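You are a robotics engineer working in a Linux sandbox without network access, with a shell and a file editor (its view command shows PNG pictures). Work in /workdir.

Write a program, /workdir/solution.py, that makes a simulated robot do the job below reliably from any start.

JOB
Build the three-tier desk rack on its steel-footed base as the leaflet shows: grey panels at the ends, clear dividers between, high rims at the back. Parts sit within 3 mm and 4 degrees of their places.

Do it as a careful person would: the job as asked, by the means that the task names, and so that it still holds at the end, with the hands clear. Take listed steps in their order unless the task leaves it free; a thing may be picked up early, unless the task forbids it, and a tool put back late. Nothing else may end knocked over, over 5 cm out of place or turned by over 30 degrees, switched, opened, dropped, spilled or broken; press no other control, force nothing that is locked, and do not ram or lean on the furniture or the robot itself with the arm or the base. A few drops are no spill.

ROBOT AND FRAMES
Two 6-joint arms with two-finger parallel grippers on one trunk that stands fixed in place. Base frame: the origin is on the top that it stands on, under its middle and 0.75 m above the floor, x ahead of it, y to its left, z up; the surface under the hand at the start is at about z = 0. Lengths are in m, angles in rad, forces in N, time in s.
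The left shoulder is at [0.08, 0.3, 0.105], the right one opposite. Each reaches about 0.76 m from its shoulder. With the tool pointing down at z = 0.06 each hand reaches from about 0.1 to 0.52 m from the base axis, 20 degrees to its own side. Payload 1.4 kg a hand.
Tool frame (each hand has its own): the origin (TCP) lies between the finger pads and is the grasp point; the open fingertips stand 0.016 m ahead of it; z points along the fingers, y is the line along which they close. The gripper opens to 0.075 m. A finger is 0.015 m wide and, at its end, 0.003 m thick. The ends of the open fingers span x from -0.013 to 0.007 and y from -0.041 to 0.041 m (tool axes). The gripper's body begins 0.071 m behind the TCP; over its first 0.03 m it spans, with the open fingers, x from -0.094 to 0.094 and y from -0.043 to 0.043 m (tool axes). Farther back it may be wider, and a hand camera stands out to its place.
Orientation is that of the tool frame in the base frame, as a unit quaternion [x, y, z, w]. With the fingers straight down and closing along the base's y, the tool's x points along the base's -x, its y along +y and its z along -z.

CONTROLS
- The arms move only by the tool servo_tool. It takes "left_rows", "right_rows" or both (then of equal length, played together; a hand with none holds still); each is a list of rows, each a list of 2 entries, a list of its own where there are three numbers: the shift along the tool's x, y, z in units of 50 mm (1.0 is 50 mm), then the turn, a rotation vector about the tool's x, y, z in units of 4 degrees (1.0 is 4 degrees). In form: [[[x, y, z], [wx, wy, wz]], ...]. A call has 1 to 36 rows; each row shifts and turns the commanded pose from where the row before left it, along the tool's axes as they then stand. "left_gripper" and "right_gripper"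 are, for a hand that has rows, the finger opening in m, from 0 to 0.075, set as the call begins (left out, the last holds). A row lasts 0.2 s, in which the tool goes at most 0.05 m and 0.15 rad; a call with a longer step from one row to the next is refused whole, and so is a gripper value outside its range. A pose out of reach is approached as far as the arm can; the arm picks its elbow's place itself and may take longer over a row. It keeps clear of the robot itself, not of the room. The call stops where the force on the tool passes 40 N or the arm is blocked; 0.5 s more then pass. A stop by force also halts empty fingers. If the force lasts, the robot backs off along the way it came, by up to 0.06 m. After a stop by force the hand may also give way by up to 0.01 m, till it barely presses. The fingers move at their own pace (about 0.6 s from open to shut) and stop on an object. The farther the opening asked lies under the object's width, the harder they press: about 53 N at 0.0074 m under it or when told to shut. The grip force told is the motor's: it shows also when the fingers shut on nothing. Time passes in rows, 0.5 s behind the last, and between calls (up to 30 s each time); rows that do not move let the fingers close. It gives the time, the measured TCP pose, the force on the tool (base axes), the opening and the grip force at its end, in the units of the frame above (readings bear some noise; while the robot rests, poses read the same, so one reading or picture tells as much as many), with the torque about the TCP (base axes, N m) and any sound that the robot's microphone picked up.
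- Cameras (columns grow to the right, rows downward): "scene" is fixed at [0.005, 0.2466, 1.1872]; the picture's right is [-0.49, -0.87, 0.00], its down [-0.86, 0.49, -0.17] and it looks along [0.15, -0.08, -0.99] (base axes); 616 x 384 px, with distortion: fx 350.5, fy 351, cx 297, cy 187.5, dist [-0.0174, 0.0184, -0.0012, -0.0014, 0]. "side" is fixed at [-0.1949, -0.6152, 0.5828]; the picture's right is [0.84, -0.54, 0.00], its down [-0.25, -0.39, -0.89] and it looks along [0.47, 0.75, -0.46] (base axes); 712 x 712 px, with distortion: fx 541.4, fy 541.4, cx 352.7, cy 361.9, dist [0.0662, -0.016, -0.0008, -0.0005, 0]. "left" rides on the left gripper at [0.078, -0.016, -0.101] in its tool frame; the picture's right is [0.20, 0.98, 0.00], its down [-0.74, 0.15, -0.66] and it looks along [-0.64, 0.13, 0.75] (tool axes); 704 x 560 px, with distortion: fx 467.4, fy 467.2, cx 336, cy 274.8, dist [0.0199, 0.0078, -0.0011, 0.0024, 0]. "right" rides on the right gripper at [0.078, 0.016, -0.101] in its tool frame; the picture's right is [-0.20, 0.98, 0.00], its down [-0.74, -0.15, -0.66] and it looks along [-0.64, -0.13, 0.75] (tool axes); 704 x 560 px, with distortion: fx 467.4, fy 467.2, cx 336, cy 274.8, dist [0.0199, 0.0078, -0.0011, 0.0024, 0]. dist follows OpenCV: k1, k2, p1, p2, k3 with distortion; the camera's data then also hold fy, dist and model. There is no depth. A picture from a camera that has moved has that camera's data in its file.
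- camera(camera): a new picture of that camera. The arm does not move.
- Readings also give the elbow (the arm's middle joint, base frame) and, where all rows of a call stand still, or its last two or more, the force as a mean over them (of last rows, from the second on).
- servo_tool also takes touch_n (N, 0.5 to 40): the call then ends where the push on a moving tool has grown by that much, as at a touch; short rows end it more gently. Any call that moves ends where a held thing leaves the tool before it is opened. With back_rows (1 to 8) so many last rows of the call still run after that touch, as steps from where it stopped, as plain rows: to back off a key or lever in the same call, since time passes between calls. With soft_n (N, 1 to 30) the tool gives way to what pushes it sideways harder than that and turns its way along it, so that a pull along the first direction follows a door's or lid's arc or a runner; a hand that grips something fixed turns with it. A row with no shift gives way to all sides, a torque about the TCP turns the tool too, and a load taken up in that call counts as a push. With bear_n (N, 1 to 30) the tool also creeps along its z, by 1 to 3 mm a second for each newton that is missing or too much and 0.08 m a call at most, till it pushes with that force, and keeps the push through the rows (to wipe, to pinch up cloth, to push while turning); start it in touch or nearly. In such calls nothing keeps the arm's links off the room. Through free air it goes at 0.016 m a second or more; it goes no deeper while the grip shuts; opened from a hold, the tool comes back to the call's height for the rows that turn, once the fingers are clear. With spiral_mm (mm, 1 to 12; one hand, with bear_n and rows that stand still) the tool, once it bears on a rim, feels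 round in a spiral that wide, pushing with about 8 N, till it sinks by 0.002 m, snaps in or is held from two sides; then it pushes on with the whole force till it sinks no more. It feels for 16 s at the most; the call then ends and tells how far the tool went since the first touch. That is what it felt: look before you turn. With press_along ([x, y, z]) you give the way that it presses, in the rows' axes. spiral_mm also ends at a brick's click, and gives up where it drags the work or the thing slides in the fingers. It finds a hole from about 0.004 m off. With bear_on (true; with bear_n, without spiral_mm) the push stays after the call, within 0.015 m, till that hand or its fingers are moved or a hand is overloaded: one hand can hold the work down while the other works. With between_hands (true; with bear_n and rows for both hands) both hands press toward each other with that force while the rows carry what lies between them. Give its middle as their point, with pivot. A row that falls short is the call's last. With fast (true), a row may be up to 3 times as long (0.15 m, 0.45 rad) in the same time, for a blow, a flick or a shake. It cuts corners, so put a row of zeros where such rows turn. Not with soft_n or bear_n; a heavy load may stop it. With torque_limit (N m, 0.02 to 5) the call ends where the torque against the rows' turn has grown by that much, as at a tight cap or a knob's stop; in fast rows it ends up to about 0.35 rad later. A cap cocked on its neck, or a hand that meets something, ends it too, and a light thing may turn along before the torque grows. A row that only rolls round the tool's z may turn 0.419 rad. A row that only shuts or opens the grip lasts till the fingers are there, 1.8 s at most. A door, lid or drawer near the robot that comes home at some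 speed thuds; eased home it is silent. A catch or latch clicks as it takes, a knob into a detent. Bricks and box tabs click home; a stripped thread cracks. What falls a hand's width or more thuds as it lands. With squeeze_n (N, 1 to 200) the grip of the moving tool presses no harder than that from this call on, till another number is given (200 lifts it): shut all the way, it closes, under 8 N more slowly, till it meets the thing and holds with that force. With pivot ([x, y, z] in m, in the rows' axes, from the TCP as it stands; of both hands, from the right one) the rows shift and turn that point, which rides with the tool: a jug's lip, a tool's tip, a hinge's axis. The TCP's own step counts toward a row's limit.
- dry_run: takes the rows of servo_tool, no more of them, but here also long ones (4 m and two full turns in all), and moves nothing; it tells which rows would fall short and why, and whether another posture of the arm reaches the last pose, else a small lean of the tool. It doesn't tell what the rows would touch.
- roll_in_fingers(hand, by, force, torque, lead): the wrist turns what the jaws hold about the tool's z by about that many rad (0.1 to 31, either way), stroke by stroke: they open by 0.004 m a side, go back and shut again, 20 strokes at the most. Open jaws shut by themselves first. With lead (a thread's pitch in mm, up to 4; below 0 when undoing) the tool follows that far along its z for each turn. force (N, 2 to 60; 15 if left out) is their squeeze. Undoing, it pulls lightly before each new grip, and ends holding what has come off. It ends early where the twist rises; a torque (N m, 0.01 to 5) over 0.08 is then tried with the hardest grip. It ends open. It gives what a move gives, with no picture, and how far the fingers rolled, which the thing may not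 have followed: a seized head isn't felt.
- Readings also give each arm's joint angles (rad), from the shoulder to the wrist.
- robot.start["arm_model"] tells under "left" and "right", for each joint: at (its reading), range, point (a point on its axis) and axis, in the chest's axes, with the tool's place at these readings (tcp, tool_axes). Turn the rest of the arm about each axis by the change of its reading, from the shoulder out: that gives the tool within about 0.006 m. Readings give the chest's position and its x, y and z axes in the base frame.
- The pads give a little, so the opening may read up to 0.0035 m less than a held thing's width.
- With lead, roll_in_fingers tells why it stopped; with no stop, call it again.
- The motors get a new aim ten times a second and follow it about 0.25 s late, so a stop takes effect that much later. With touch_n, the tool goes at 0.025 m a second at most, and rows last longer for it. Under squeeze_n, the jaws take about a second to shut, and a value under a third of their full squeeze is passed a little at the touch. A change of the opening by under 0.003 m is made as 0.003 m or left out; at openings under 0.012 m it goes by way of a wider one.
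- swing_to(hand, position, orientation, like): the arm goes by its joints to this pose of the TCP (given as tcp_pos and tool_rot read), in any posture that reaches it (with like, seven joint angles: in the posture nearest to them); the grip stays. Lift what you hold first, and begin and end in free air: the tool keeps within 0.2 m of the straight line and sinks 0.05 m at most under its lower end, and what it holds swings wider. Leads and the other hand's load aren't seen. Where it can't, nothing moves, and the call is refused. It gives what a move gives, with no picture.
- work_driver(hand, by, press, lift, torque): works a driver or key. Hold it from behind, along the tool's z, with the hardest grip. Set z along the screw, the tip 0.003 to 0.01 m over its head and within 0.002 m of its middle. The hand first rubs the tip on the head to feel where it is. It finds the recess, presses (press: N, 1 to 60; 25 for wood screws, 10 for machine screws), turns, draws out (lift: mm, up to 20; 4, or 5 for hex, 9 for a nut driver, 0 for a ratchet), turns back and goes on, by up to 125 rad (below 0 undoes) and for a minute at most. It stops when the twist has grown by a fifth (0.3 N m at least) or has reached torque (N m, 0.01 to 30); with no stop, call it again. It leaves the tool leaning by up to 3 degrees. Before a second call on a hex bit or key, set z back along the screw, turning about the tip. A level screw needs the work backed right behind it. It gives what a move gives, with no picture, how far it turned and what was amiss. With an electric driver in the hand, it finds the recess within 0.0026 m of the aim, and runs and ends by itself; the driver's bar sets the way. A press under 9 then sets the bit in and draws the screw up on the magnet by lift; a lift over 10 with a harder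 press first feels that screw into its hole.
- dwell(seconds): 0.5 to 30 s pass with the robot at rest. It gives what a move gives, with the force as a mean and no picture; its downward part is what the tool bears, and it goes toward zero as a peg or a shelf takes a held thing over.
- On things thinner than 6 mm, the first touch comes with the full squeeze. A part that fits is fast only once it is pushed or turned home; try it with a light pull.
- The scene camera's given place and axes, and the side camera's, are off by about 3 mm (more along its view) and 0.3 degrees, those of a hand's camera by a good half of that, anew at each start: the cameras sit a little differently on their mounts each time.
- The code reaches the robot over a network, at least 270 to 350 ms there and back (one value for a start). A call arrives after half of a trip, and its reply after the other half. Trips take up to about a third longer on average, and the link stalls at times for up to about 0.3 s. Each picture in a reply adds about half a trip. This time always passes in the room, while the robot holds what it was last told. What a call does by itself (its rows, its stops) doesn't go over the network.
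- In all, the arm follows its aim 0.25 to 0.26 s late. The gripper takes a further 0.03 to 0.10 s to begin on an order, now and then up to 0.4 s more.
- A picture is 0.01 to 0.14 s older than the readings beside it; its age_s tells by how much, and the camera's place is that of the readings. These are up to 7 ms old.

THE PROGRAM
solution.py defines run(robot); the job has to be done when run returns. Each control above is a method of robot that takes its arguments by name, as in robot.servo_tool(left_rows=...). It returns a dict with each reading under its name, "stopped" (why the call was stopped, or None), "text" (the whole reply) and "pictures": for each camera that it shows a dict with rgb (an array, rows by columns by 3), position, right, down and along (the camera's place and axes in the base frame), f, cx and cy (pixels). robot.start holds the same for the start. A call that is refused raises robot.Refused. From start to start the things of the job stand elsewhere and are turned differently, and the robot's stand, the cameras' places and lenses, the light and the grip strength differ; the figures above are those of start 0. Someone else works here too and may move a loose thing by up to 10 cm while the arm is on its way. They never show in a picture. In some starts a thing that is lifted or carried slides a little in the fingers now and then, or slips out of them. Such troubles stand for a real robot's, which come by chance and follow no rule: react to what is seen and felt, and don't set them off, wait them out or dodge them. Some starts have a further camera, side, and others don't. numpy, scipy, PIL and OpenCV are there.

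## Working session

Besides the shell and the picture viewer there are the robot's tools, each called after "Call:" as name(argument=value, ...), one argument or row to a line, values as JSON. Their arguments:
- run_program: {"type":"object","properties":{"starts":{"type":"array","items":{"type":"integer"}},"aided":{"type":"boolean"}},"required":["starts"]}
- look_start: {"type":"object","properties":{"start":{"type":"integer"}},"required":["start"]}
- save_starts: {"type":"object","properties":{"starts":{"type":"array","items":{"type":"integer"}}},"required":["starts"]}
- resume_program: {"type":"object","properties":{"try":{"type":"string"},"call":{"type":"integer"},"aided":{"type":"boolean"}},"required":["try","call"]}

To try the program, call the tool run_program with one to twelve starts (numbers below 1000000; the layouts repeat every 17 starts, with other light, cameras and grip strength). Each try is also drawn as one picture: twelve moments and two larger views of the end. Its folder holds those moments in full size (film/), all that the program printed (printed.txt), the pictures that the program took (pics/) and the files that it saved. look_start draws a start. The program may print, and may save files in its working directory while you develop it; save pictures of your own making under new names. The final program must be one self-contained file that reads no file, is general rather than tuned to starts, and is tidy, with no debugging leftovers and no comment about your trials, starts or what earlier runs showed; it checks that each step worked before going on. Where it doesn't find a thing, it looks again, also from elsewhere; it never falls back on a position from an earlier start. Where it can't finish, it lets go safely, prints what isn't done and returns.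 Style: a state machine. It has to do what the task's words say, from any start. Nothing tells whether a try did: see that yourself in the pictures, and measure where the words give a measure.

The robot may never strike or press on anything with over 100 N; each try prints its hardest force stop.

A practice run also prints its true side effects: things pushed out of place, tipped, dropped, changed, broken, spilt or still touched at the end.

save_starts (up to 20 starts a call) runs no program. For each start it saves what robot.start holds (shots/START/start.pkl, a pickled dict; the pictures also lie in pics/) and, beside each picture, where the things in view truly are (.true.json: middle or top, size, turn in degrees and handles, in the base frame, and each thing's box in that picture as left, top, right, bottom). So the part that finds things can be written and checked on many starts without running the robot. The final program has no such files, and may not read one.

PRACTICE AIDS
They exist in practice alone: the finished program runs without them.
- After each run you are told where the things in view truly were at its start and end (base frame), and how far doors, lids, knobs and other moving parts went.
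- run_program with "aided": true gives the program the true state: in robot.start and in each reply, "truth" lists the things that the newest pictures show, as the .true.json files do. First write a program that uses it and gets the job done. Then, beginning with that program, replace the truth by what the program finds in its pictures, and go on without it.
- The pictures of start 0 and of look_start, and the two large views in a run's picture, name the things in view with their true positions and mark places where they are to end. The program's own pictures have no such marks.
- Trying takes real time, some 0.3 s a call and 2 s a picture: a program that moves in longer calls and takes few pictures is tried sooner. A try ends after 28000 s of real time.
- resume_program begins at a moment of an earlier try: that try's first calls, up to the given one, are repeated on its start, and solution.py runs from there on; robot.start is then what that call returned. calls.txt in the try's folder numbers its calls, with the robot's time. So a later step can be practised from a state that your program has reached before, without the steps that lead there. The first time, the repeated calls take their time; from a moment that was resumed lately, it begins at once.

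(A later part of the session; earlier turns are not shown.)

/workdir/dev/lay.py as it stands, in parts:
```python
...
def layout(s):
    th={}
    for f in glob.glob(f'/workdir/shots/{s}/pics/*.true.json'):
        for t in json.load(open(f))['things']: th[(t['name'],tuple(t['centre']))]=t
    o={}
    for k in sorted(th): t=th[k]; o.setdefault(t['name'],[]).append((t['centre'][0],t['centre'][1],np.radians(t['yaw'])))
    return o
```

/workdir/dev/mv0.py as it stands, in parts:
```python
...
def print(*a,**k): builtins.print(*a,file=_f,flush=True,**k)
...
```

```bash
cd /workdir && cat src/f_plan.py dev/dbg.py dev/e5.py dev/build.sh
```

```text
# ---------------------------------------------------------------- keeping clear

MARGIN = 0.025
JOINT_COST = np.array([1.5, 1.5, 1.2, 0.8, 0.8, 0.6])
LOAD_BALLS = {
    PANEL: np.vstack([balls((0, -0.042, z), (0, 0.042, z), 0.005, 7) for z in (-0.045, 0, 0.045)]
                     + [balls((0, y, -0.03), (0, y, 0.03), 0.005, 5) for y in (-0.042, 0.042)]),
    SHELF: np.vstack([balls((-0.138, y, z), (0.138, y, z), 0.014, 12) for y, z in
                      ((-0.04, 0.013), (0, 0.013), (0.04, 0.013), (0.04, 0.037))]),
}
LOAD_BALLS[BASE] = LOAD_BALLS[SHELF]
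FOOT_PLATE = np.array([[(-0.037, -0.102, 0), (0.037, 0.102, 0.006)]])


def ball_gaps(first, second):
    apart = norm(first[..., :, None, :3] - second[..., None, :, :3], axis=-1)
    return (apart - first[..., :, None, 3] - second[..., None, :, 3]).min((-1, -2))


def box_gaps(spheres, solids):
    """Least gap between each set of balls and solids, given as (boxes, pose)."""
    gap = np.ones(spheres.shape[:-2])
    centres, radii = np.float32(spheres[..., :3]), np.float32(spheres[..., 3])
    for boxes, pose in solids:
        local = carry(np.float32(inv(pose)), centres)
        for low, high in np.float32(boxes):
            out = np.maximum(np.maximum(low - local, local - high), 0)
            gap = np.minimum(gap, (np.sqrt(np.einsum("...i,...i", out, out)) - radii).min(-1))
    return gap


def solids_of(things):
    return [(thing.shape.boxes, thing.where()) for thing in things]


def clearance(arm, joints, solids, opening=None, load=None, others=POLE_BALLS):
    """Least gap from an arm and its load, (shape, pose in the hand), to anything else."""
    spheres = arm.balls(joints, opening)
    trunk, count = spheres[..., :8, :], sum(len(link) for link in LINK_BALLS)
    hand = spheres[..., count - 6:, :]
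    if load:
        held = place_balls(tool_pose(arm.side, joints) @ load[1], LOAD_BALLS[load[0]])
        hand, spheres = np.concatenate([hand, held], -2), np.concatenate([spheres, held], -2)
    free = spheres[..., 3:, :]
    return np.min([box_gaps(free, solids), (hand[..., 2] - hand[..., 3]).min(-1),
                   ball_gaps(hand[..., ::2, :], trunk), ball_gaps(free[..., ::3, :], others)], 0)


def present_clearance(arm):
    """A function that gives an arm's clearance among things as they stand now."""
    world = arm.world
    carried = arm.load.family() if arm.load else []
    solids = solids_of([thing for thing in world.things if thing not in carried])
    other = next(a for a in world.arms.values() if a is not arm)
    theirs = other.balls(other.joints())
    others = np.vstack([POLE_BALLS[:5], theirs[:20], theirs[20::4] + [0, 0, 0, 0.008]])
    load = (arm.load.shape, arm.load.pose) if arm.load else None
    opening = max(arm.width, arm.opening)
    return lambda joints: clearance(arm, joints, solids, opening, load, others)


def route(arm, goal):
    """Corners of a clear way through joint space, from a roadmap that is checked as needed."""
    gaps, rng, start = present_clearance(arm), arm.world.rng, arm.joints()
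    ends = np.array([start, goal])
    end_gaps, end_points = gaps(ends), tool_pose(arm.side, ends)[:, :3, 3]

    def passable(a, b, margin):
        joints = np.linspace(a, b, int(norm((b - a) * JOINT_COST) / 0.05) + 3)
        away = norm(tool_pose(arm.side, joints)[:, None, :3, 3] - end_points, axis=-1)
        return (gaps(joints) > np.minimum(margin, (end_gaps - 0.003 + 0.2 * away).min(1))).all()

    if passable(start, goal, MARGIN):
        return ends
    raised = np.vstack([solve_joints(arm.side, lift(tool_pose(arm.side, ends), height))
                        for height in (0.02, 0.04, 0.07, 0.11)]
                       + [ends - np.array([0, 0.5, 0.5, 0, 0, 0]) * angle for angle in (0.1, 0.2, 0.4)])
    for spread, margin in ((0.3, MARGIN), (0.55, MARGIN), (0.55, 0.6 * MARGIN)):
        share = np.clip(rng.uniform(-0.3, 1.3, (500, 1)), 0, 1)
        nodes = start + (goal - start) * share + rng.normal(0, spread, (500, 6)) * rng.random((500, 1))
        nodes = np.vstack([raised, nodes])
        nodes = nodes[(leeway(nodes) > 0.05) & (nodes[:, 1] > -0.75)]
        nodes = np.vstack([ends, nodes[gaps(nodes) > margin][:120]])
        cost = norm((nodes[:, None] - nodes) * JOINT_COST, axis=-1) + 0.15
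        cost[0, 1] = cost[1, 0] = np.inf
        checked = set()
        for _ in range(150):
            total, before = dijkstra(np.where(np.isinf(cost), 0, cost), indices=0,
                                     return_predecessors=True)
            if np.isinf(total[1]):
                break
            chain = [1]
            while chain[0] != 0:
                chain.insert(0, before[chain[0]])
            for i, j in zip(chain, chain[1:]):
                if (i, j) not in checked and not passable(nodes[i], nodes[j], margin):
                    cost[i, j] = cost[j, i] = np.inf
                    break
                checked.add((i, j))
            else:
                return nodes[chain]
    raise Trouble(f"no clear way for the {arm.side} arm")


def travel(arm, goal):
    """Moves an arm to true joint angles by a clear way, easing in and out."""
    if arm.adrift:
        arm.anchor()
    corners, path = route(arm, goal), []
    for a, b in zip(corners, corners[1:]):
        count = int(abs((b - a) * JOINT_COST).max() / (0.1 if arm.load else 0.14)) + 2
        share = np.arange(1, count + 1)[:, None] / count
        path += list(a + (b - a) * (share - 0.11 * np.sin(2 * np.pi * share)))
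    arm.follow(path, rest=2)


# ---------------------------------------------------------------- where to look from

def corners_of(thing):
    low, high = thing.shape.boxes[:, 0].min(0), thing.shape.boxes[:, 1].max(0)
    return np.array(list(itertools.product(*zip(low, high))))


def blur_of(world, picture, eye, thing):
    """How far off a thing's corners might still be after a picture from that pose."""
    outline = Outline(picture, *world.staging(eye, [thing]))
    jacobian = outline.jacobian()
    covariance = inv(jacobian.T * outline.weight @ jacobian / 4 + np.diag(sigmas(4, 3) ** -2.0))
    rates = [adjoint(frame(-corner))[:3] for corner in corners_of(thing)]
    return np.sqrt(np.mean([np.trace(rate @ covariance @ rate.T) for rate in rates]))


def viewpoint(arm, things, avoid=None, count=6000):
    """Joint angles from which an arm's camera measures the things best, and their cost."""
    world, rng = arm.world, arm.world.rng
    points = np.vstack([carry(thing.where(), corners_of(thing)) for thing in things])
    aside = frame(turn=np.c_[rng.uniform(0.1, 0.35, count), rng.uniform(-0.2, 0.2, count),
                             np.zeros(count)])
    eyes = (frame(points.mean(0)) @ about(Z, rng.uniform(-np.pi, np.pi, count))
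            @ about(X, -rng.uniform(110, 175, count) * DEG) @ about(Z, rng.normal(np.pi, 0.7, count))
            @ frame(-np.outer(rng.uniform(0.22, 0.6, count), Z)) @ inv(aside))
    joints = solve_joints(arm.side, eyes @ inv(arm.mount))
    lens, now = world.lenses[arm.side], arm.joints()
    world.cover(lens, world.cameras[arm.side].where())
    good = np.flatnonzero((leeway(joints) > 0.1) & (joints[:, 1] > -0.75) & (joints[:, 2] > 0.6))
    seen = carry(inv(eyes[good]), points)
    inside = (lens.lookup(lens.robot_depth, lens.project(seen)) > 0.15).mean(1)
    effort = norm((joints[good] - now) * JOINT_COST, axis=1)
    good = good[np.argsort(seen[..., 2].mean(1) - inside + 0.05 * effort)[:200]]
    good = good[present_clearance(arm)(joints[good]) > MARGIN + 0.01]
    if avoid is not None:
        good = good[ball_gaps(arm.balls(joints[good])[:, ::2], avoid) > 2 * MARGIN]
    best = None, np.inf
    for i in good[:16]:
        world.cover(lens, eyes[i])
        cost = np.mean([blur_of(world, lens, eyes[i], thing) for thing in things])
        cost *= 1 + 0.1 * norm((joints[i] - now) * JOINT_COST)
        best = min(best, (joints[i], cost), key=lambda item: item[1])
    return best


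# ======================== development only
import pickle, time, os, builtins
np.set_printoptions(precision=4, suppress=True, linewidth=200)
_log = open("log.txt", "w") if os.path.basename(os.getcwd()) not in ("dev", "workdir") else None
_t0 = time.time()
def log(*a): builtins.print(*a, file=_log, flush=True)
def mmdeg(v): return "[%s | %s]" % (" ".join("%5.1f" % x for x in v[:3] * 1000), " ".join("%5.2f" % x for x in v[3:] / DEG))
class Spy:
    def __init__(s, robot): s.robot, s.start, s.Refused, s.n, s.rec, s.truth, s.time = robot, robot.start, robot.Refused, 0, [], robot.start.get("truth"), 0
    def __getattr__(s, name):
        def call(**k):
            s.n += 1
            r = getattr(s.robot, name)(**k); s.last = r
            if r.get("truth"): s.truth = r["truth"]
            s.time = r.get("time_s", s.time)
            s.rec.append((name, k, {a: b for a, b in r.items() if a not in ("pictures",)}))
            extra = [l for l in r["text"].split("\n") if name != "camera" and not l.startswith(("time_s", "left_", "right_", "chest", "left joints", "right joints"))]
            if extra: log("   #%d %s |" % (s.n, name), *extra)
            return r
        return call
    def dump(s): pickle.dump(s.rec, open("rec.pkl", "wb"))
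def draw(world, picture, tag):
    eye = world.cameras[picture.name].where()
    im = (np.clip(picture.rgb[:, :, ::-1] / 200., 0, 1) ** .6 * 255).astype(np.uint8)
    im[picture.robot_depth < 9] = im[picture.robot_depth < 9] * [1, .8, .8]
    for thing in world.things:
        o = Outline(picture, *world.staging(eye, [thing]))
        if len(o.points):
            for u, k in zip(o.pixels, o.search(1)[2]): cv2.circle(im, tuple(int(x) for x in u * 16), 9, (0, 255, 0) if k > .4 else (0, 0, 255), -1, cv2.LINE_AA, 4)
    if picture.name in SIDES: im = np.ascontiguousarray(im[::-1, ::-1])
    cv2.putText(im, "%d %s" % (world.robot.n, tag), (5, 18), 0, .6, (0, 255, 255), 2)
    os.makedirs("ov", exist_ok=True); cv2.imwrite("ov/%03d_%s.jpg" % (world.robot.n, picture.name), im, [1, 88])
_fit = World.fit
def fit_logged(self, picture, things, *a, **k):
    t = time.time(); f = _fit(self, picture, things, *a, **k)
    log("   #%d fit %-5s %-10s x%d score %.2f sup %4.0f/%4.0f d %s %.1fs" % (self.robot.n, picture.name, things[0].name, len(things), f.score, f.support, f.expected, mmdeg(twist(inv(f.guess) @ f.pose)), time.time() - t))
    return f
World.fit = fit_logged
_follow = Arm.follow
def follow_logged(self, path, *a, **k):
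    _follow(self, path, *a, **k)
    T = tool_pose(self.side, path[-1]); W = self.where(); e = twist(inv(T) @ W); e = np.r_[T[:3, :3] @ e[:3], T[:3, :3] @ e[3:]]
    r = self.world.robot.last
    log("   #%d t%.0f %s n%d at %s miss %s dq %s F %s w %.4f" % (self.world.robot.n, self.world.robot.time, self.side[0], len(path), W[:3, 3].round(4), mmdeg(e), ((self.joints() - path[-1]) * 1000).round().astype(int), r[self.side + "_contact_force"], self.width))
Arm.follow = follow_logged
def from_truth(world, truth):
    def pose(t, z): return frame([*t["centre"][:2], z], Z * t["yaw"] * DEG)
    by = lambda n: [t for t in truth if n in t["name"]]
    s = sigmas([1, 1, .3], [.1, .1, .6])
    base = world.add("base", BASE, pose(by("base")[0], FOOT / 1000), sigmas([1, 1, 1], [.1, .1, .6]))
    shelves = [world.add("shelf%d" % i, SHELF, pose(t, 0), s) for i, t in enumerate(by("shelf"))]
    world.add("leaflet", LEAFLET, pose(by("leaflet")[0], 0), sigmas([3, 3, 2], [.5, .5, .6]))
    c = np.mean([t["centre"] for t in by("grey")], 0)
    holder = world.add("holder", HOLDER, frame([c[0], c[1], 0], -Z * np.pi / 2), s)
    panels = [world.add("panel%d" % i, PANEL, p, sigmas([.7, .7, .3], [.4, .8, .4]), holder) for i, p in enumerate(HOLDER_PLACES)]
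    return base, shelves, holder, panels
_route = route
def route(arm, goal):
    t = time.time(); g = present_clearance(arm)(np.array([arm.joints(), goal]))
    try: r = _route(arm, goal); return r
    except Trouble: r = []; raise
    finally: log("   route %s corners %d gaps %s goal %s %.1fs" % (arm.side, len(r), (g * 1000).round(), goal.round(2), time.time() - t))
def look(world, side, groups, tag):
    p = world.picture(side)
    for g in groups: world.see(p, g)
    draw(world, p, tag); return p
def tr(spy, name): log("   truth", [(t["centre"], t["yaw"], t["tilt"]) for t in spy.truth if name in t["name"]])
def run(robot):
    spy = Spy(robot); world = World(spy); base, shelves, holder, panels = from_truth(world, spy.truth)
    L, R = world.arms["left"], world.arms["right"]
    try:
        R.opening = 0.026
        R.anchor(); R.set_fingers(0.026)
        for g in (holder.family(), [base], holder.family(), [base]):
            t = time.time(); q, c = viewpoint(R, g[:1] if len(g) == 1 else g[1::2]); log("view", q, c, time.time() - t)
            travel(R, q); look(world, "right", [g, [base] if len(g) > 1 else holder.family()], "view"); log("errors", R.errors / DEG)
        for k, (panel, slot, pitch) in enumerate(((panels[0], 2, 0.), (panels[1], 1, 0.3), (panels[2], 0, 0.45))):
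            log("=== panel", k)
            grip = frame([0, 0, 0.049 - 0.024], Z * np.pi / 2) @ about(Y, -pitch) @ DOWN
            travel(R, solve_joints("right", lift(panel.where() @ grip, 0.065)))
            look(world, "right", [holder.family(), [panel]], "over")
            R.settle(lift(panel.where() @ grip, 0.046), 0.0015)
            look(world, "right", [holder.family(), [panel]], "close")
            R.settle(panel.where() @ grip, 0.0015)
            look(world, "right", [holder.family(), [panel]], "down")
            log("rel", mmdeg(twist(inv(panel.where() @ grip) @ R.where())))
            R.set_fingers(0, 5); log("width", R.width)
            held = inv(R.where()) @ panel.where(); e = twist(grip @ held); log("held", mmdeg(e)); e[[0, 4, 5]] = 0
            panel.put(inv(grip) @ untwist(e), sigmas([.3, 1.5, 1.5], [1, .4, .4]), R); R.load = panel
            look(world, "right", [[panel]], "shut")
            R.follow(R.line(lift(R.where(), 0.03), 0.005), learn=False); look(world, "right", [[panel]], "lifted")
            R.follow(R.line(lift(R.where(), 0.03), 0.01), learn=False)
            place = frame([SLOTS[2 - slot if False else slot] / 1000, 0, 0.0277 + 0.049])
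            flips = [place, place @ about(Z, np.pi)]
            place = max(flips, key=lambda p: leeway(solve_joints("right", lift(base.where() @ p @ grip, 0.03))))
            goal = lambda h: lift(base.where() @ place, h) @ inv(panel.pose)
            travel(R, solve_joints("right", goal(0.035)))
            for h in (0.035, 0.012, 0.004, 0.004):
                R.settle(goal(h), 0.0007)
                look(world, "right", [[base], [panel]], "hover %.3f" % h); tr(spy, "panel" if k != 1 else "divider")
                log("off", mmdeg(twist(inv(base.where() @ place) @ panel.where())), "doubt", mmdeg(world.doubt(panel, base)), "in hand", mmdeg(twist(grip @ panel.pose)))
            for h in (-0.004, -0.012, -0.02, -0.028, -0.036):
                R.follow(R.line(goal(h), 0.004), learn=False); panel.loosen(sigmas([0, .5, .5], [.5, 0, 0]))
                look(world, "right", [[base], [panel]], "push %.3f" % h); tr(spy, "panel" if k != 1 else "divider")
                log("off", mmdeg(twist(inv(base.where() @ place) @ panel.where())))
            R.follow([R.joints()], learn=False); R.set_fingers(0.026)
            panel.put(inv(base.where()) @ panel.where(), sigmas(1, 1.5), base); R.load = None
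            look(world, "right", [[base], [panel]], "open"); tr(spy, "panel" if k != 1 else "divider")
            R.follow(R.line(lift(R.where(), 0.06), 0.01), learn=False)
            look(world, "right", [[base], [panel]], "away"); log("placed", mmdeg(twist(inv(place) @ panel.pose)))
            log("errors", R.errors / DEG, "play", R.play, "bias", R.bias, "mount", mmdeg(twist(inv(R.mount) @ world.cameras["right"].pose)))
        spy.camera(camera="side")
    finally:
        spy.dump(); log("real", time.time() - _t0)
#!/bin/sh
# build.sh extra files...  -> solution.py
cd /workdir; cat src/[a-z]_*.py "$@" > solution.py; python -c "import ast;ast.parse(open('/workdir/solution.py').read())"
```

```bash
cd /workdir && cat dev/t16.py dev/t17.py dev/off.py dev/fake.py dev/e6.py dev/lay.py dev/mont.py; cat shots/0/pics/000_scene.true.json 2>/dev/null | head -c 3000; ls shots/0 shots/0/pics
```

```text
from off import *
from scipy.optimize import least_squares
sets={}
D,mount=pickle.load(open('d7.pkl','rb'))
sets['007']=('right',mount,[(d[1],d[2],d[3],d[4]) for d in D if d[0] in (4,6,8,10,12,18,26,32,51,57)],[frame([.269,-.122,.008],Z*-91*DEG),frame([.293,-.475,0],-Z*np.pi/2)])
if not os.path.exists('d4.pkl') if 'os' in dir() else True:
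    p,V=pickle.load(open('fit4.pkl','rb'));O=[frame([.23,.251,0],Z*94*DEG),frame([.524,.223,0],Z*49*DEG),frame([.269,-.122,.008],Z*-91*DEG)];out={'left':[],'right':[]};M={}
    s0=pickle.load(open('../shots/9/start.pkl','rb'))
    for h in SIDES: M[h]=inv(frame(s0[h+'_tcp_pos'],Rotation.from_quat(s0[h+'_tool_rot']).as_rotvec()))@camera_pose(s0['pictures'][h])
    for f,k,T,q in V:
        h=f[:-4].split('_')[-1]
        if q>.6 and h in SIDES:
            pic=loadpic(f,.075,M[h]);T=T@frame([0,0,.008*(k==2)]);ft=Fit(pic,[(BASE if k==2 else SHELF,np.eye(4))],T,np.diag(sigmas(2,.7)**2),[],rng)
            out[h].append((solve_joints(h,pic.given_pose@inv(M[h])),k,ft.pose,ft.information))
    for h in SIDES: sets['004'+h]=(h,M[h],out[h],O)
sets['both right']=('right',mount,sets['004right'][2]+[(q,k+2,T,A) for q,k,T,A in sets['007'][2]],O+[sets['007'][3][1]])
pickle.dump(sets,open('sets.pkl','wb'))
print({k:len(v[2]) for k,v in sets.items()})
from off import *
from scipy.optimize import least_squares
sets=pickle.load(open('sets.pkl','rb'))
SIG=dict(off=np.ones(6)*3*DEG,tool=sigmas(4,3),wrot=np.ones(3)*3*DEG,wpos=np.ones(3)*.006,base=sigmas(4,1),sag=SAG_SIGMA*2,cam=sigmas([1.7,1.7,2.5],.2),gain=np.ones(6)*.02,tanh=np.ones(3)*DEG)
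for name in ('004left','both right'):
  h,mount,D,O=sets[name];Q=np.array([d[0] for d in D]);G=np.array([Arm.torques(type('A',(),{'side':h}),q,LINK_MASSES) for q in Q])
  for model in ('off','tool','wrot wpos','off tool','off wrot wpos','off sag','off base','off gain','off tanh','tool sag','off tool sag','off tool sag base gain tanh'):
    keys=model.split()+['cam'];sig=np.concatenate([SIG[k] for k in keys]+[sigmas([.4,.4,.5],[.03,.03,.3])]*len(O))
    def un(v):
        v=v*sig;P={k:np.zeros(len(s)) for k,s in SIG.items()};i=0
        for k in keys: P[k]=v[i:i+len(SIG[k])];i+=len(SIG[k])
        return P,v[i:].reshape(-1,6)
    Ls=[]
    for q,k,T,A in D:
        J=adjoint(inv(O[k]))@joint_twists(h,q);Ls.append(inv(np.linalg.cholesky(inv(A)+np.diag(sigmas(.3,.12)**2)+J@np.diag((np.array([.25,.1,.1,.15,.2,.1])*DEG)**2)@J.T)))
    def res(v):
        P,ob=un(v);a=Q+P['off']+P['sag']*G+P['gain']*(Q-Q.mean(0));a[:,3:]+=P['tanh']*np.tanh(G[:,3:]/.08)
        T=frame(COLUMN[h])@untwist(P['base'])@frame(-COLUMN[h])@tool_pose(h,a)@untwist(P['tool']);T[:,:3,:3]=frame(turn=P['wrot'])[:3,:3]@T[:,:3,:3];T[:,:3,3]+=P['wpos']
        C=inv(T@mount@untwist(P['cam']));OO=np.array(O)@untwist(ob)
        return np.r_[np.ravel([L@twist(inv(d[2])@c@OO[d[1]]) for d,c,L in zip(D,C,Ls)]),v]
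    s=least_squares(res,np.zeros(len(sig)));P,ob=un(s.x)
    print(name,6*len(D),'%-28s chi2 %6.0f ev %6.0f'%(model,2*s.cost,2*s.cost+np.linalg.slogdet(s.jac.T@s.jac)[1]),*[k+(mmdeg(P[k]) if k in('tool','cam','base') else str((P[k]/DEG).round(1))) for k in keys])
import json,glob,pickle
exec(''.join(open(f).read() for f in sorted(glob.glob('/workdir/src/[a-z]_*.py'))))
np.set_printoptions(precision=3,suppress=True,linewidth=200)
def mmdeg(v): return "[%s | %s]" % (" ".join("%5.1f" % x for x in v[:3] * 1000), " ".join("%5.2f" % x for x in v[3:] / DEG))
def loadpic(f,width=.075,mount=None):
    d=json.load(open(f[:-4]+'.json'));d['rgb']=cv2.imread(f)[:,:,::-1];n=f[:-4].split('_')[-1];p=Picture(n,d)
    if n in SIDES:
        m=mount if mount is not None else untwist(np.array([0.0776,-0.0161,-0.1014,-0.599,-0.4888,1.3043] if n=='left' else [0.0778,0.016,-0.1009,-0.5157,-0.6325,1.6897]));p.mount=m
        p.cover([carry(inv(m),h*[1,1 if n=='left' else -1,1]) for h in finger_hulls(width)],np.zeros((0,4)))
    else: p.cover([],np.zeros((0,4)))
    return p
rng=np.random.default_rng(0)
def freefit(p,parts,T,eye=None,s=sigmas(8,2.5),screens=[]):
    eye=p.given_pose if eye is None else eye;g=inv(eye)@T;A=adjoint(inv(g));return Fit(p,parts,g,A@np.diag(s**2)@A.T+np.diag(sigmas(2,1)**2),screens,rng)
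# kinematic stand-in for the robot: catches Python errors and planning failures without the simulator
import pickle,sys,os,json,glob
os.chdir('/workdir/dev')
exec(open('/workdir/solution.py').read())
class F:
    Refused=type('Refused',(Exception,),{})
    def __init__(s,n):
        s.start=pickle.load(open(f'/workdir/shots/{n}/start.pkl','rb'));th={}
        for f in glob.glob(f'/workdir/shots/{n}/pics/*.true.json'):
            for t in json.load(open(f))['things']: th[(t['name'],tuple(t['centre']))]=t
        s.start['truth']=list(th.values());s.r=dict(s.start,text='time_s');s.rows=0
        s.T={h:frame(s.start[h+'_tcp_pos'],Rotation.from_quat(s.start[h+'_tool_rot']).as_rotvec()) for h in SIDES}
        s.m={h:inv(s.T[h])@camera_pose(s.start['pictures'][h]) for h in SIDES};s.q={h:solve_joints(h,s.T[h]) for h in SIDES}
    def step(s,h):
        c=solve_joints(h,s.T[h]);assert leeway(c)>0,c
        s.q[h]=np.clip(s.q[h],c-PLAY,c+PLAY);q=s.q[h]*READ_SIGN[h];s.r[h+'_joint angles']=[q[0],q[1],0,q[2],q[3],q[4]+np.pi/2,q[5]]
    def servo_tool(s,**k):
        for h in SIDES:
            for a,b in k.get(h+'_rows',[]):
                assert norm(a)<=1 and norm(b)*4*DEG<=.15
                s.T[h]=s.T[h]@frame(np.array(a)*.05,np.array(b)*4*DEG);s.step(h);s.rows+=1;s.r['time_s']+=.2
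            if h+'_gripper' in k: s.r[h+'_width']=max(k[h+'_gripper'],.0057)
        s.r['time_s']+=1;return dict(s.r)
    def swing_to(s,hand,position,orientation): s.T[hand]=frame(position,Rotation.from_quat(orientation).as_rotvec());s.step(hand);return dict(s.r)
    def dry_run(s,**k): return dict(text='time_s',stopped=None)
    def camera(s,camera):
        d=dict(s.start['pictures'][camera]);d['rgb']=d['rgb']*0
        if camera in SIDES: T=tool_pose(camera,s.q[camera])@s.m[camera];d.update(position=T[:3,3],right=T[:3,0],down=T[:3,1],along=T[:3,2])
        return dict(pictures={camera:d},text='time_s',stopped=None)
if __name__=='__main__':
    draw=lambda *a:None
    class Fit:
        def __init__(s,picture,parts,guess,covariance,screens,rng):
            o=Outline(picture,parts,guess,screens);J=o.jacobian();s.pose=s.guess=guess;s.prior=inv(covariance);s.expected=o.weight.sum();s.support=.8*s.expected;s.score=.8*(s.expected>8);s.information=J.T*o.weight@J/8
    run(F(sys.argv[1]))
def run(robot):
    spy = Spy(robot); world = World(spy); base, shelves, holder, panels = from_truth(world, spy.truth)
    L = world.arms["left"]; out = []
    try:
        L.anchor(); L.set_fingers(0.006)
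        s = min(shelves, key=lambda t: t.pose[0, 3])
        p = s.pose[:3, 3]; d = unit((p - COLUMN["left"]) * [1, 1, 0]); a = np.arctan2(d[1], d[0])
        q0 = solve_joints("left", frame(p + 0.05 * d + 0.13 * Z, a * Z) @ DOWN); log(q0)
        travel(L, q0); pic = world.picture("left"); world.see(pic, [s])
        tri = lambda x: 2 * abs(x % 1 - .5) * 2 - 1
        for i in range(26):
            q = q0 + np.array([0.022 * tri(i / 13), 0.015 * tri(i / 9 + .3), 0.015 * tri(i / 7), 0.03 * tri(i / 11 + .2), 0.03 * tri(i / 12 + .6), 0.03 * tri(i / 10 + .8)])
            L.send([q + PLAY * np.sign(q - (last if i else q0))], 2); last = q
            pic = world.picture("left"); f = world.fit(pic, [s], sigmas(3, .7))
            out.append((L.read.copy(), f.pose, f.information, f.score, L.aim.copy()))
        pickle.dump((out, s.pose, L.mount, L.errors), open("bl.pkl", "wb"))
    finally:
        spy.dump(); log("real", time.time() - _t0, _t0)
import json,glob,numpy as np
def layout(s):
    th={}
    for f in glob.glob(f'/workdir/shots/{s}/pics/*.true.json'):
        for t in json.load(open(f))['things']: th[(t['name'],tuple(t['centre']))]=t
    o={}
    for k in sorted(th): t=th[k]; o.setdefault(t['name'],[]).append((t['centre'][0],t['centre'][1],np.radians(t['yaw'])))
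    return o
import sys
from PIL import Image, ImageDraw
# usage: mont.py out cols scale rot files...
out=sys.argv[1]; cols=int(sys.argv[2]); sc=float(sys.argv[3]); rot=int(sys.argv[4]); fs=sys.argv[5:]
ims=[]
for f in fs:
    i=Image.open(f).convert('RGB')
    if rot: i=i.rotate(rot,expand=True)
    i=i.resize((int(i.width*sc),int(i.height*sc)),Image.LANCZOS)
    ImageDraw.Draw(i).text((4,4),'/'.join(f.split('/')[-3:]),fill=(255,255,0)); ims.append(i)
w=max(i.width for i in ims);h=max(i.height for i in ims)
W=Image.new('RGB',(w*cols,h*((len(ims)+cols-1)//cols)))
for j,i in enumerate(ims): W.paste(i,((j%cols)*w,(j//cols)*h))
W.save(out)
{"time_s": 0.0, "things": [{"name": "rack base", "centre": [0.241, 0.207, 0.029], "size": [0.31, 0.114, 0.058], "yaw": 101.0, "tilt": 0, "foot_top_z": [0.0, 0.058], "box": [238, 139, 319, 222]}, {"name": "grey end panel", "centre": [0.243, -0.015, 0.055], "size": [0.006, 0.091, 0.098], "yaw": -90.0, "tilt": 0, "foot_top_z": [0.006, 0.104], "box": [322, 129, 340, 160]}, {"name": "clear rack divider", "centre": [0.243, -0.059, 0.055], "size": [0.006, 0.091, 0.098], "yaw": -90.0, "tilt": 0, "foot_top_z": [0.006, 0.104], "box": [333, 122, 352, 155]}, {"name": "grey end panel", "centre": [0.243, -0.103, 0.055], "size": [0.006, 0.091, 0.098], "yaw": -90.0, "tilt": 0, "foot_top_z": [0.006, 0.104], "box": [344, 117, 364, 149]}, {"name": "black rack shelf", "centre": [0.147, 0.57, 0.025], "size": [0.3, 0.104, 0.05], "yaw": -71.0, "tilt": 0, "foot_top_z": [0.0, 0.05], "box": [143, 213, 235, 305]}, {"name": "grey end panel", "centre": [0.243, -0.147, 0.055], "size": [0.006, 0.091, 0.098], "yaw": -90.0, "tilt": 0, "foot_top_z": [0.006, 0.104], "box": [355, 110, 375, 143]}, {"name": "clear rack divider", "centre": [0.243, -0.191, 0.055], "size": [0.006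, 0.091, 0.098], "yaw": -90.0, "tilt": 0, "foot_top_z": [0.006, 0.104], "box": [366, 104, 386, 136]}, {"name": "grey end panel", "centre": [0.243, -0.235, 0.055], "size": [0.006, 0.091, 0.098], "yaw": -90.0, "tilt": 0, "foot_top_z": [0.006, 0.104], "box": [376, 97, 398, 130]}, {"name": "black rack shelf", "centre": [0.452, 0.531, 0.025], "size": [0.3, 0.104, 0.05], "yaw": 40.0, "tilt": 0, "foot_top_z": [0.0, 0.05], "box": [111, 143, 208, 203]}, {"name": "leaflet", "centre": [0.491, -0.133, 0.133], "size": [0.42, 0.193, 0.265], "yaw": -80.0, "tilt": 0, "foot_top_z": [0.0, 0.265], "box": [261, -15, 384, 131]}]}shots/0:
pics
start.pkl

shots/0/pics:
000_left.json
000_left.png
000_left.true.json
000_right.json
000_right.png
000_right.true.json
000_scene.json
000_scene.png
000_scene.true.json
000_side.json
000_side.png
000_side.true.json
```

View /workdir/start0/pics/000_side.png

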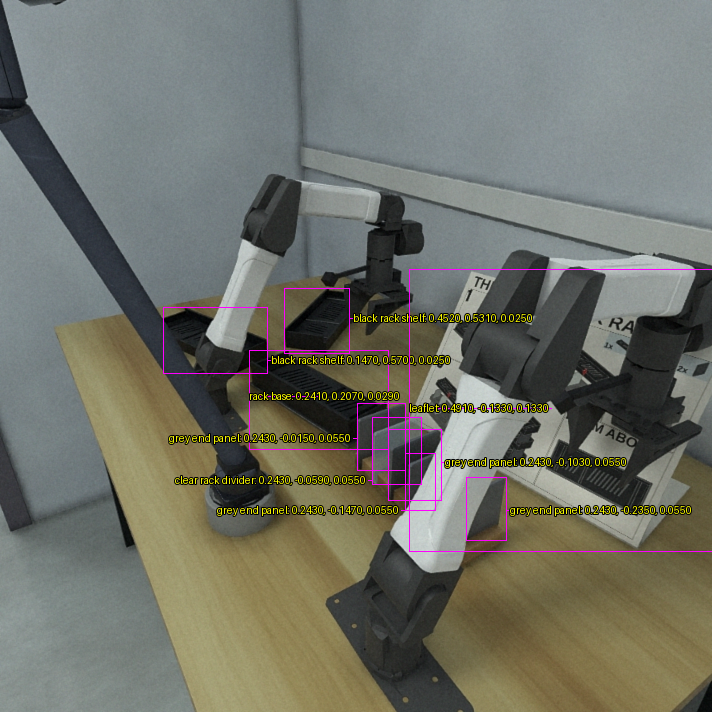

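View /workdir/start0/pics/000_scene.png

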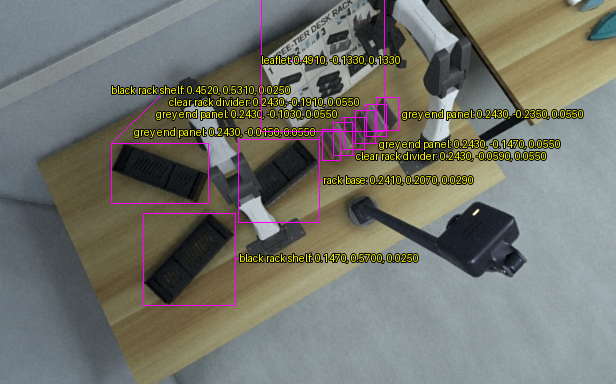

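```bash
cd /workdir/dev && python -c "
from lay import *
import pickle
for s in range(17):
    o=layout(s); st=pickle.load(open(f'/workdir/shots/{s}/start.pkl','rb'))
    f=lambda t:'(%.3f %.3f %4.0f)'%(t[0],t[1],np.degrees(t[2]))
    g=np.array(o.get('grey end panel'))
    print(s,'base',*map(f,o.get('rack base',[])),'sh',*map(f,o.get('black rack shelf',[])),'hold',g.mean(0)[:2].round(3),len(g),'leaf',*map(f,o.get('leaflet',[])),list(st['pictures']), [k for k in o if k not in('rack base','black rack shelf','grey end panel','leaflet','clear rack divider')])
"; python mont.py /workdir/view/all_scene.png 4 0.62 0 $(for i in $(seq 0 15); do echo /workdir/shots/$i/pics/000_scene.png; done)
```

```text
0 base (0.241 0.207  101) sh (0.147 0.570  -71) (0.452 0.531   40) hold [ 0.243 -0.125] 4 leaf (0.491 -0.133  -80) ['scene', 'right', 'left', 'side'] []
1 base (0.213 0.114  -79) sh (0.156 0.528  -83) (0.467 0.403  -91) hold [ 0.243 -0.225] 4 leaf (0.530 -0.068 -101) ['scene', 'right', 'left', 'side'] []
2 base (0.233 0.358  -84) sh (0.184 0.707  -76) (0.544 0.551 -142) hold [0.293 0.025] 4 leaf (0.627 0.130  -90) ['scene', 'right', 'left', 'side'] []
3 base (0.295 0.242  136) sh (0.152 0.574  -45) (0.429 0.627 -104) hold [ 0.293 -0.075] 4 leaf (0.584 -0.049  -94) ['scene', 'right', 'left', 'side'] []
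4 base (0.243 0.134  -70) sh (0.162 0.561  132) (0.475 0.388   88) hold [ 0.243 -0.225] 4 leaf (0.517 -0.102  -94) ['scene', 'right', 'left', 'side'] []
5 base (0.250 0.034   82) sh (0.185 0.385  -91) (0.482 0.365   87) hold [ 0.293 -0.275] 4 leaf (0.539 -0.212  -85) ['scene', 'right', 'left', 'side'] []
6 base (0.268 0.206  -92) sh (0.128 0.581  -99) (0.459 0.601  -66) hold [ 0.243 -0.125] 4 leaf (0.485 -0.008  -97) ['scene', 'right', 'left', 'side'] []
7 base (0.262 0.348   73) sh (0.132 0.702 -103) (0.426 0.724 -167) hold [0.293 0.025] 4 leaf (0.570 0.053 -102) ['scene', 'right', 'left', 'side'] []
8 base (0.225 0.201   82) sh (0.162 0.569   79) (0.416 0.496  163) hold [ 0.243 -0.175] 4 leaf (0.515 -0.176  -79) ['scene', 'right', 'left', 'side'] []
9 base (0.269 -0.122  -91) sh (0.230 0.251   94) (0.524 0.223   49) hold [ 0.293 -0.475] 4 leaf (0.516 -0.359  -70) ['scene', 'right', 'left', 'side'] []
10 base (0.219 -0.094 -177) sh (0.229 0.175   96) (0.515 0.083   90) hold [ 0.293 -0.475] 4 leaf (0.505 -0.498 -100) ['scene', 'right', 'left', 'side'] []
11 base (0.283 0.210 -147) sh (0.147 0.530  -29) (0.426 0.547 -102) hold [ 0.293 -0.075] 4 leaf (0.580 -0.060  -94) ['scene', 'right', 'left', 'side'] []
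12 base (0.240 0.037   57) sh (0.211 0.426  -95) (0.525 0.437  126) hold [ 0.293 -0.275] 4 leaf (0.618 -0.143  -87) ['scene', 'right', 'left', 'side'] []
13 base (0.202 0.160   83) sh (0.102 0.491  157) (0.383 0.248  -83) hold [ 0.243 -0.225] 4 leaf (0.522 -0.196  -93) ['scene', 'right', 'left', 'side'] []
14 base (0.331 -0.135  -92) sh (0.188 0.098  -88) (0.399 0.223  -83) hold [ 0.293 -0.475] 4 leaf (0.562 -0.493  -97) ['scene', 'right', 'left', 'side'] []
15 base (0.288 0.197 -104) sh (0.176 0.587  110) (0.483 0.583  129) hold [ 0.293 -0.125] 4 leaf (0.520 0.033  -90) ['scene', 'right', 'left', 'side'] []
16 base (0.346 0.317  -93) sh (0.135 0.607 -101) (0.382 0.699  -37) hold [0.293 0.025] 4 leaf (0.558 0.124  -82) ['scene', 'right', 'left', 'side'] []
```

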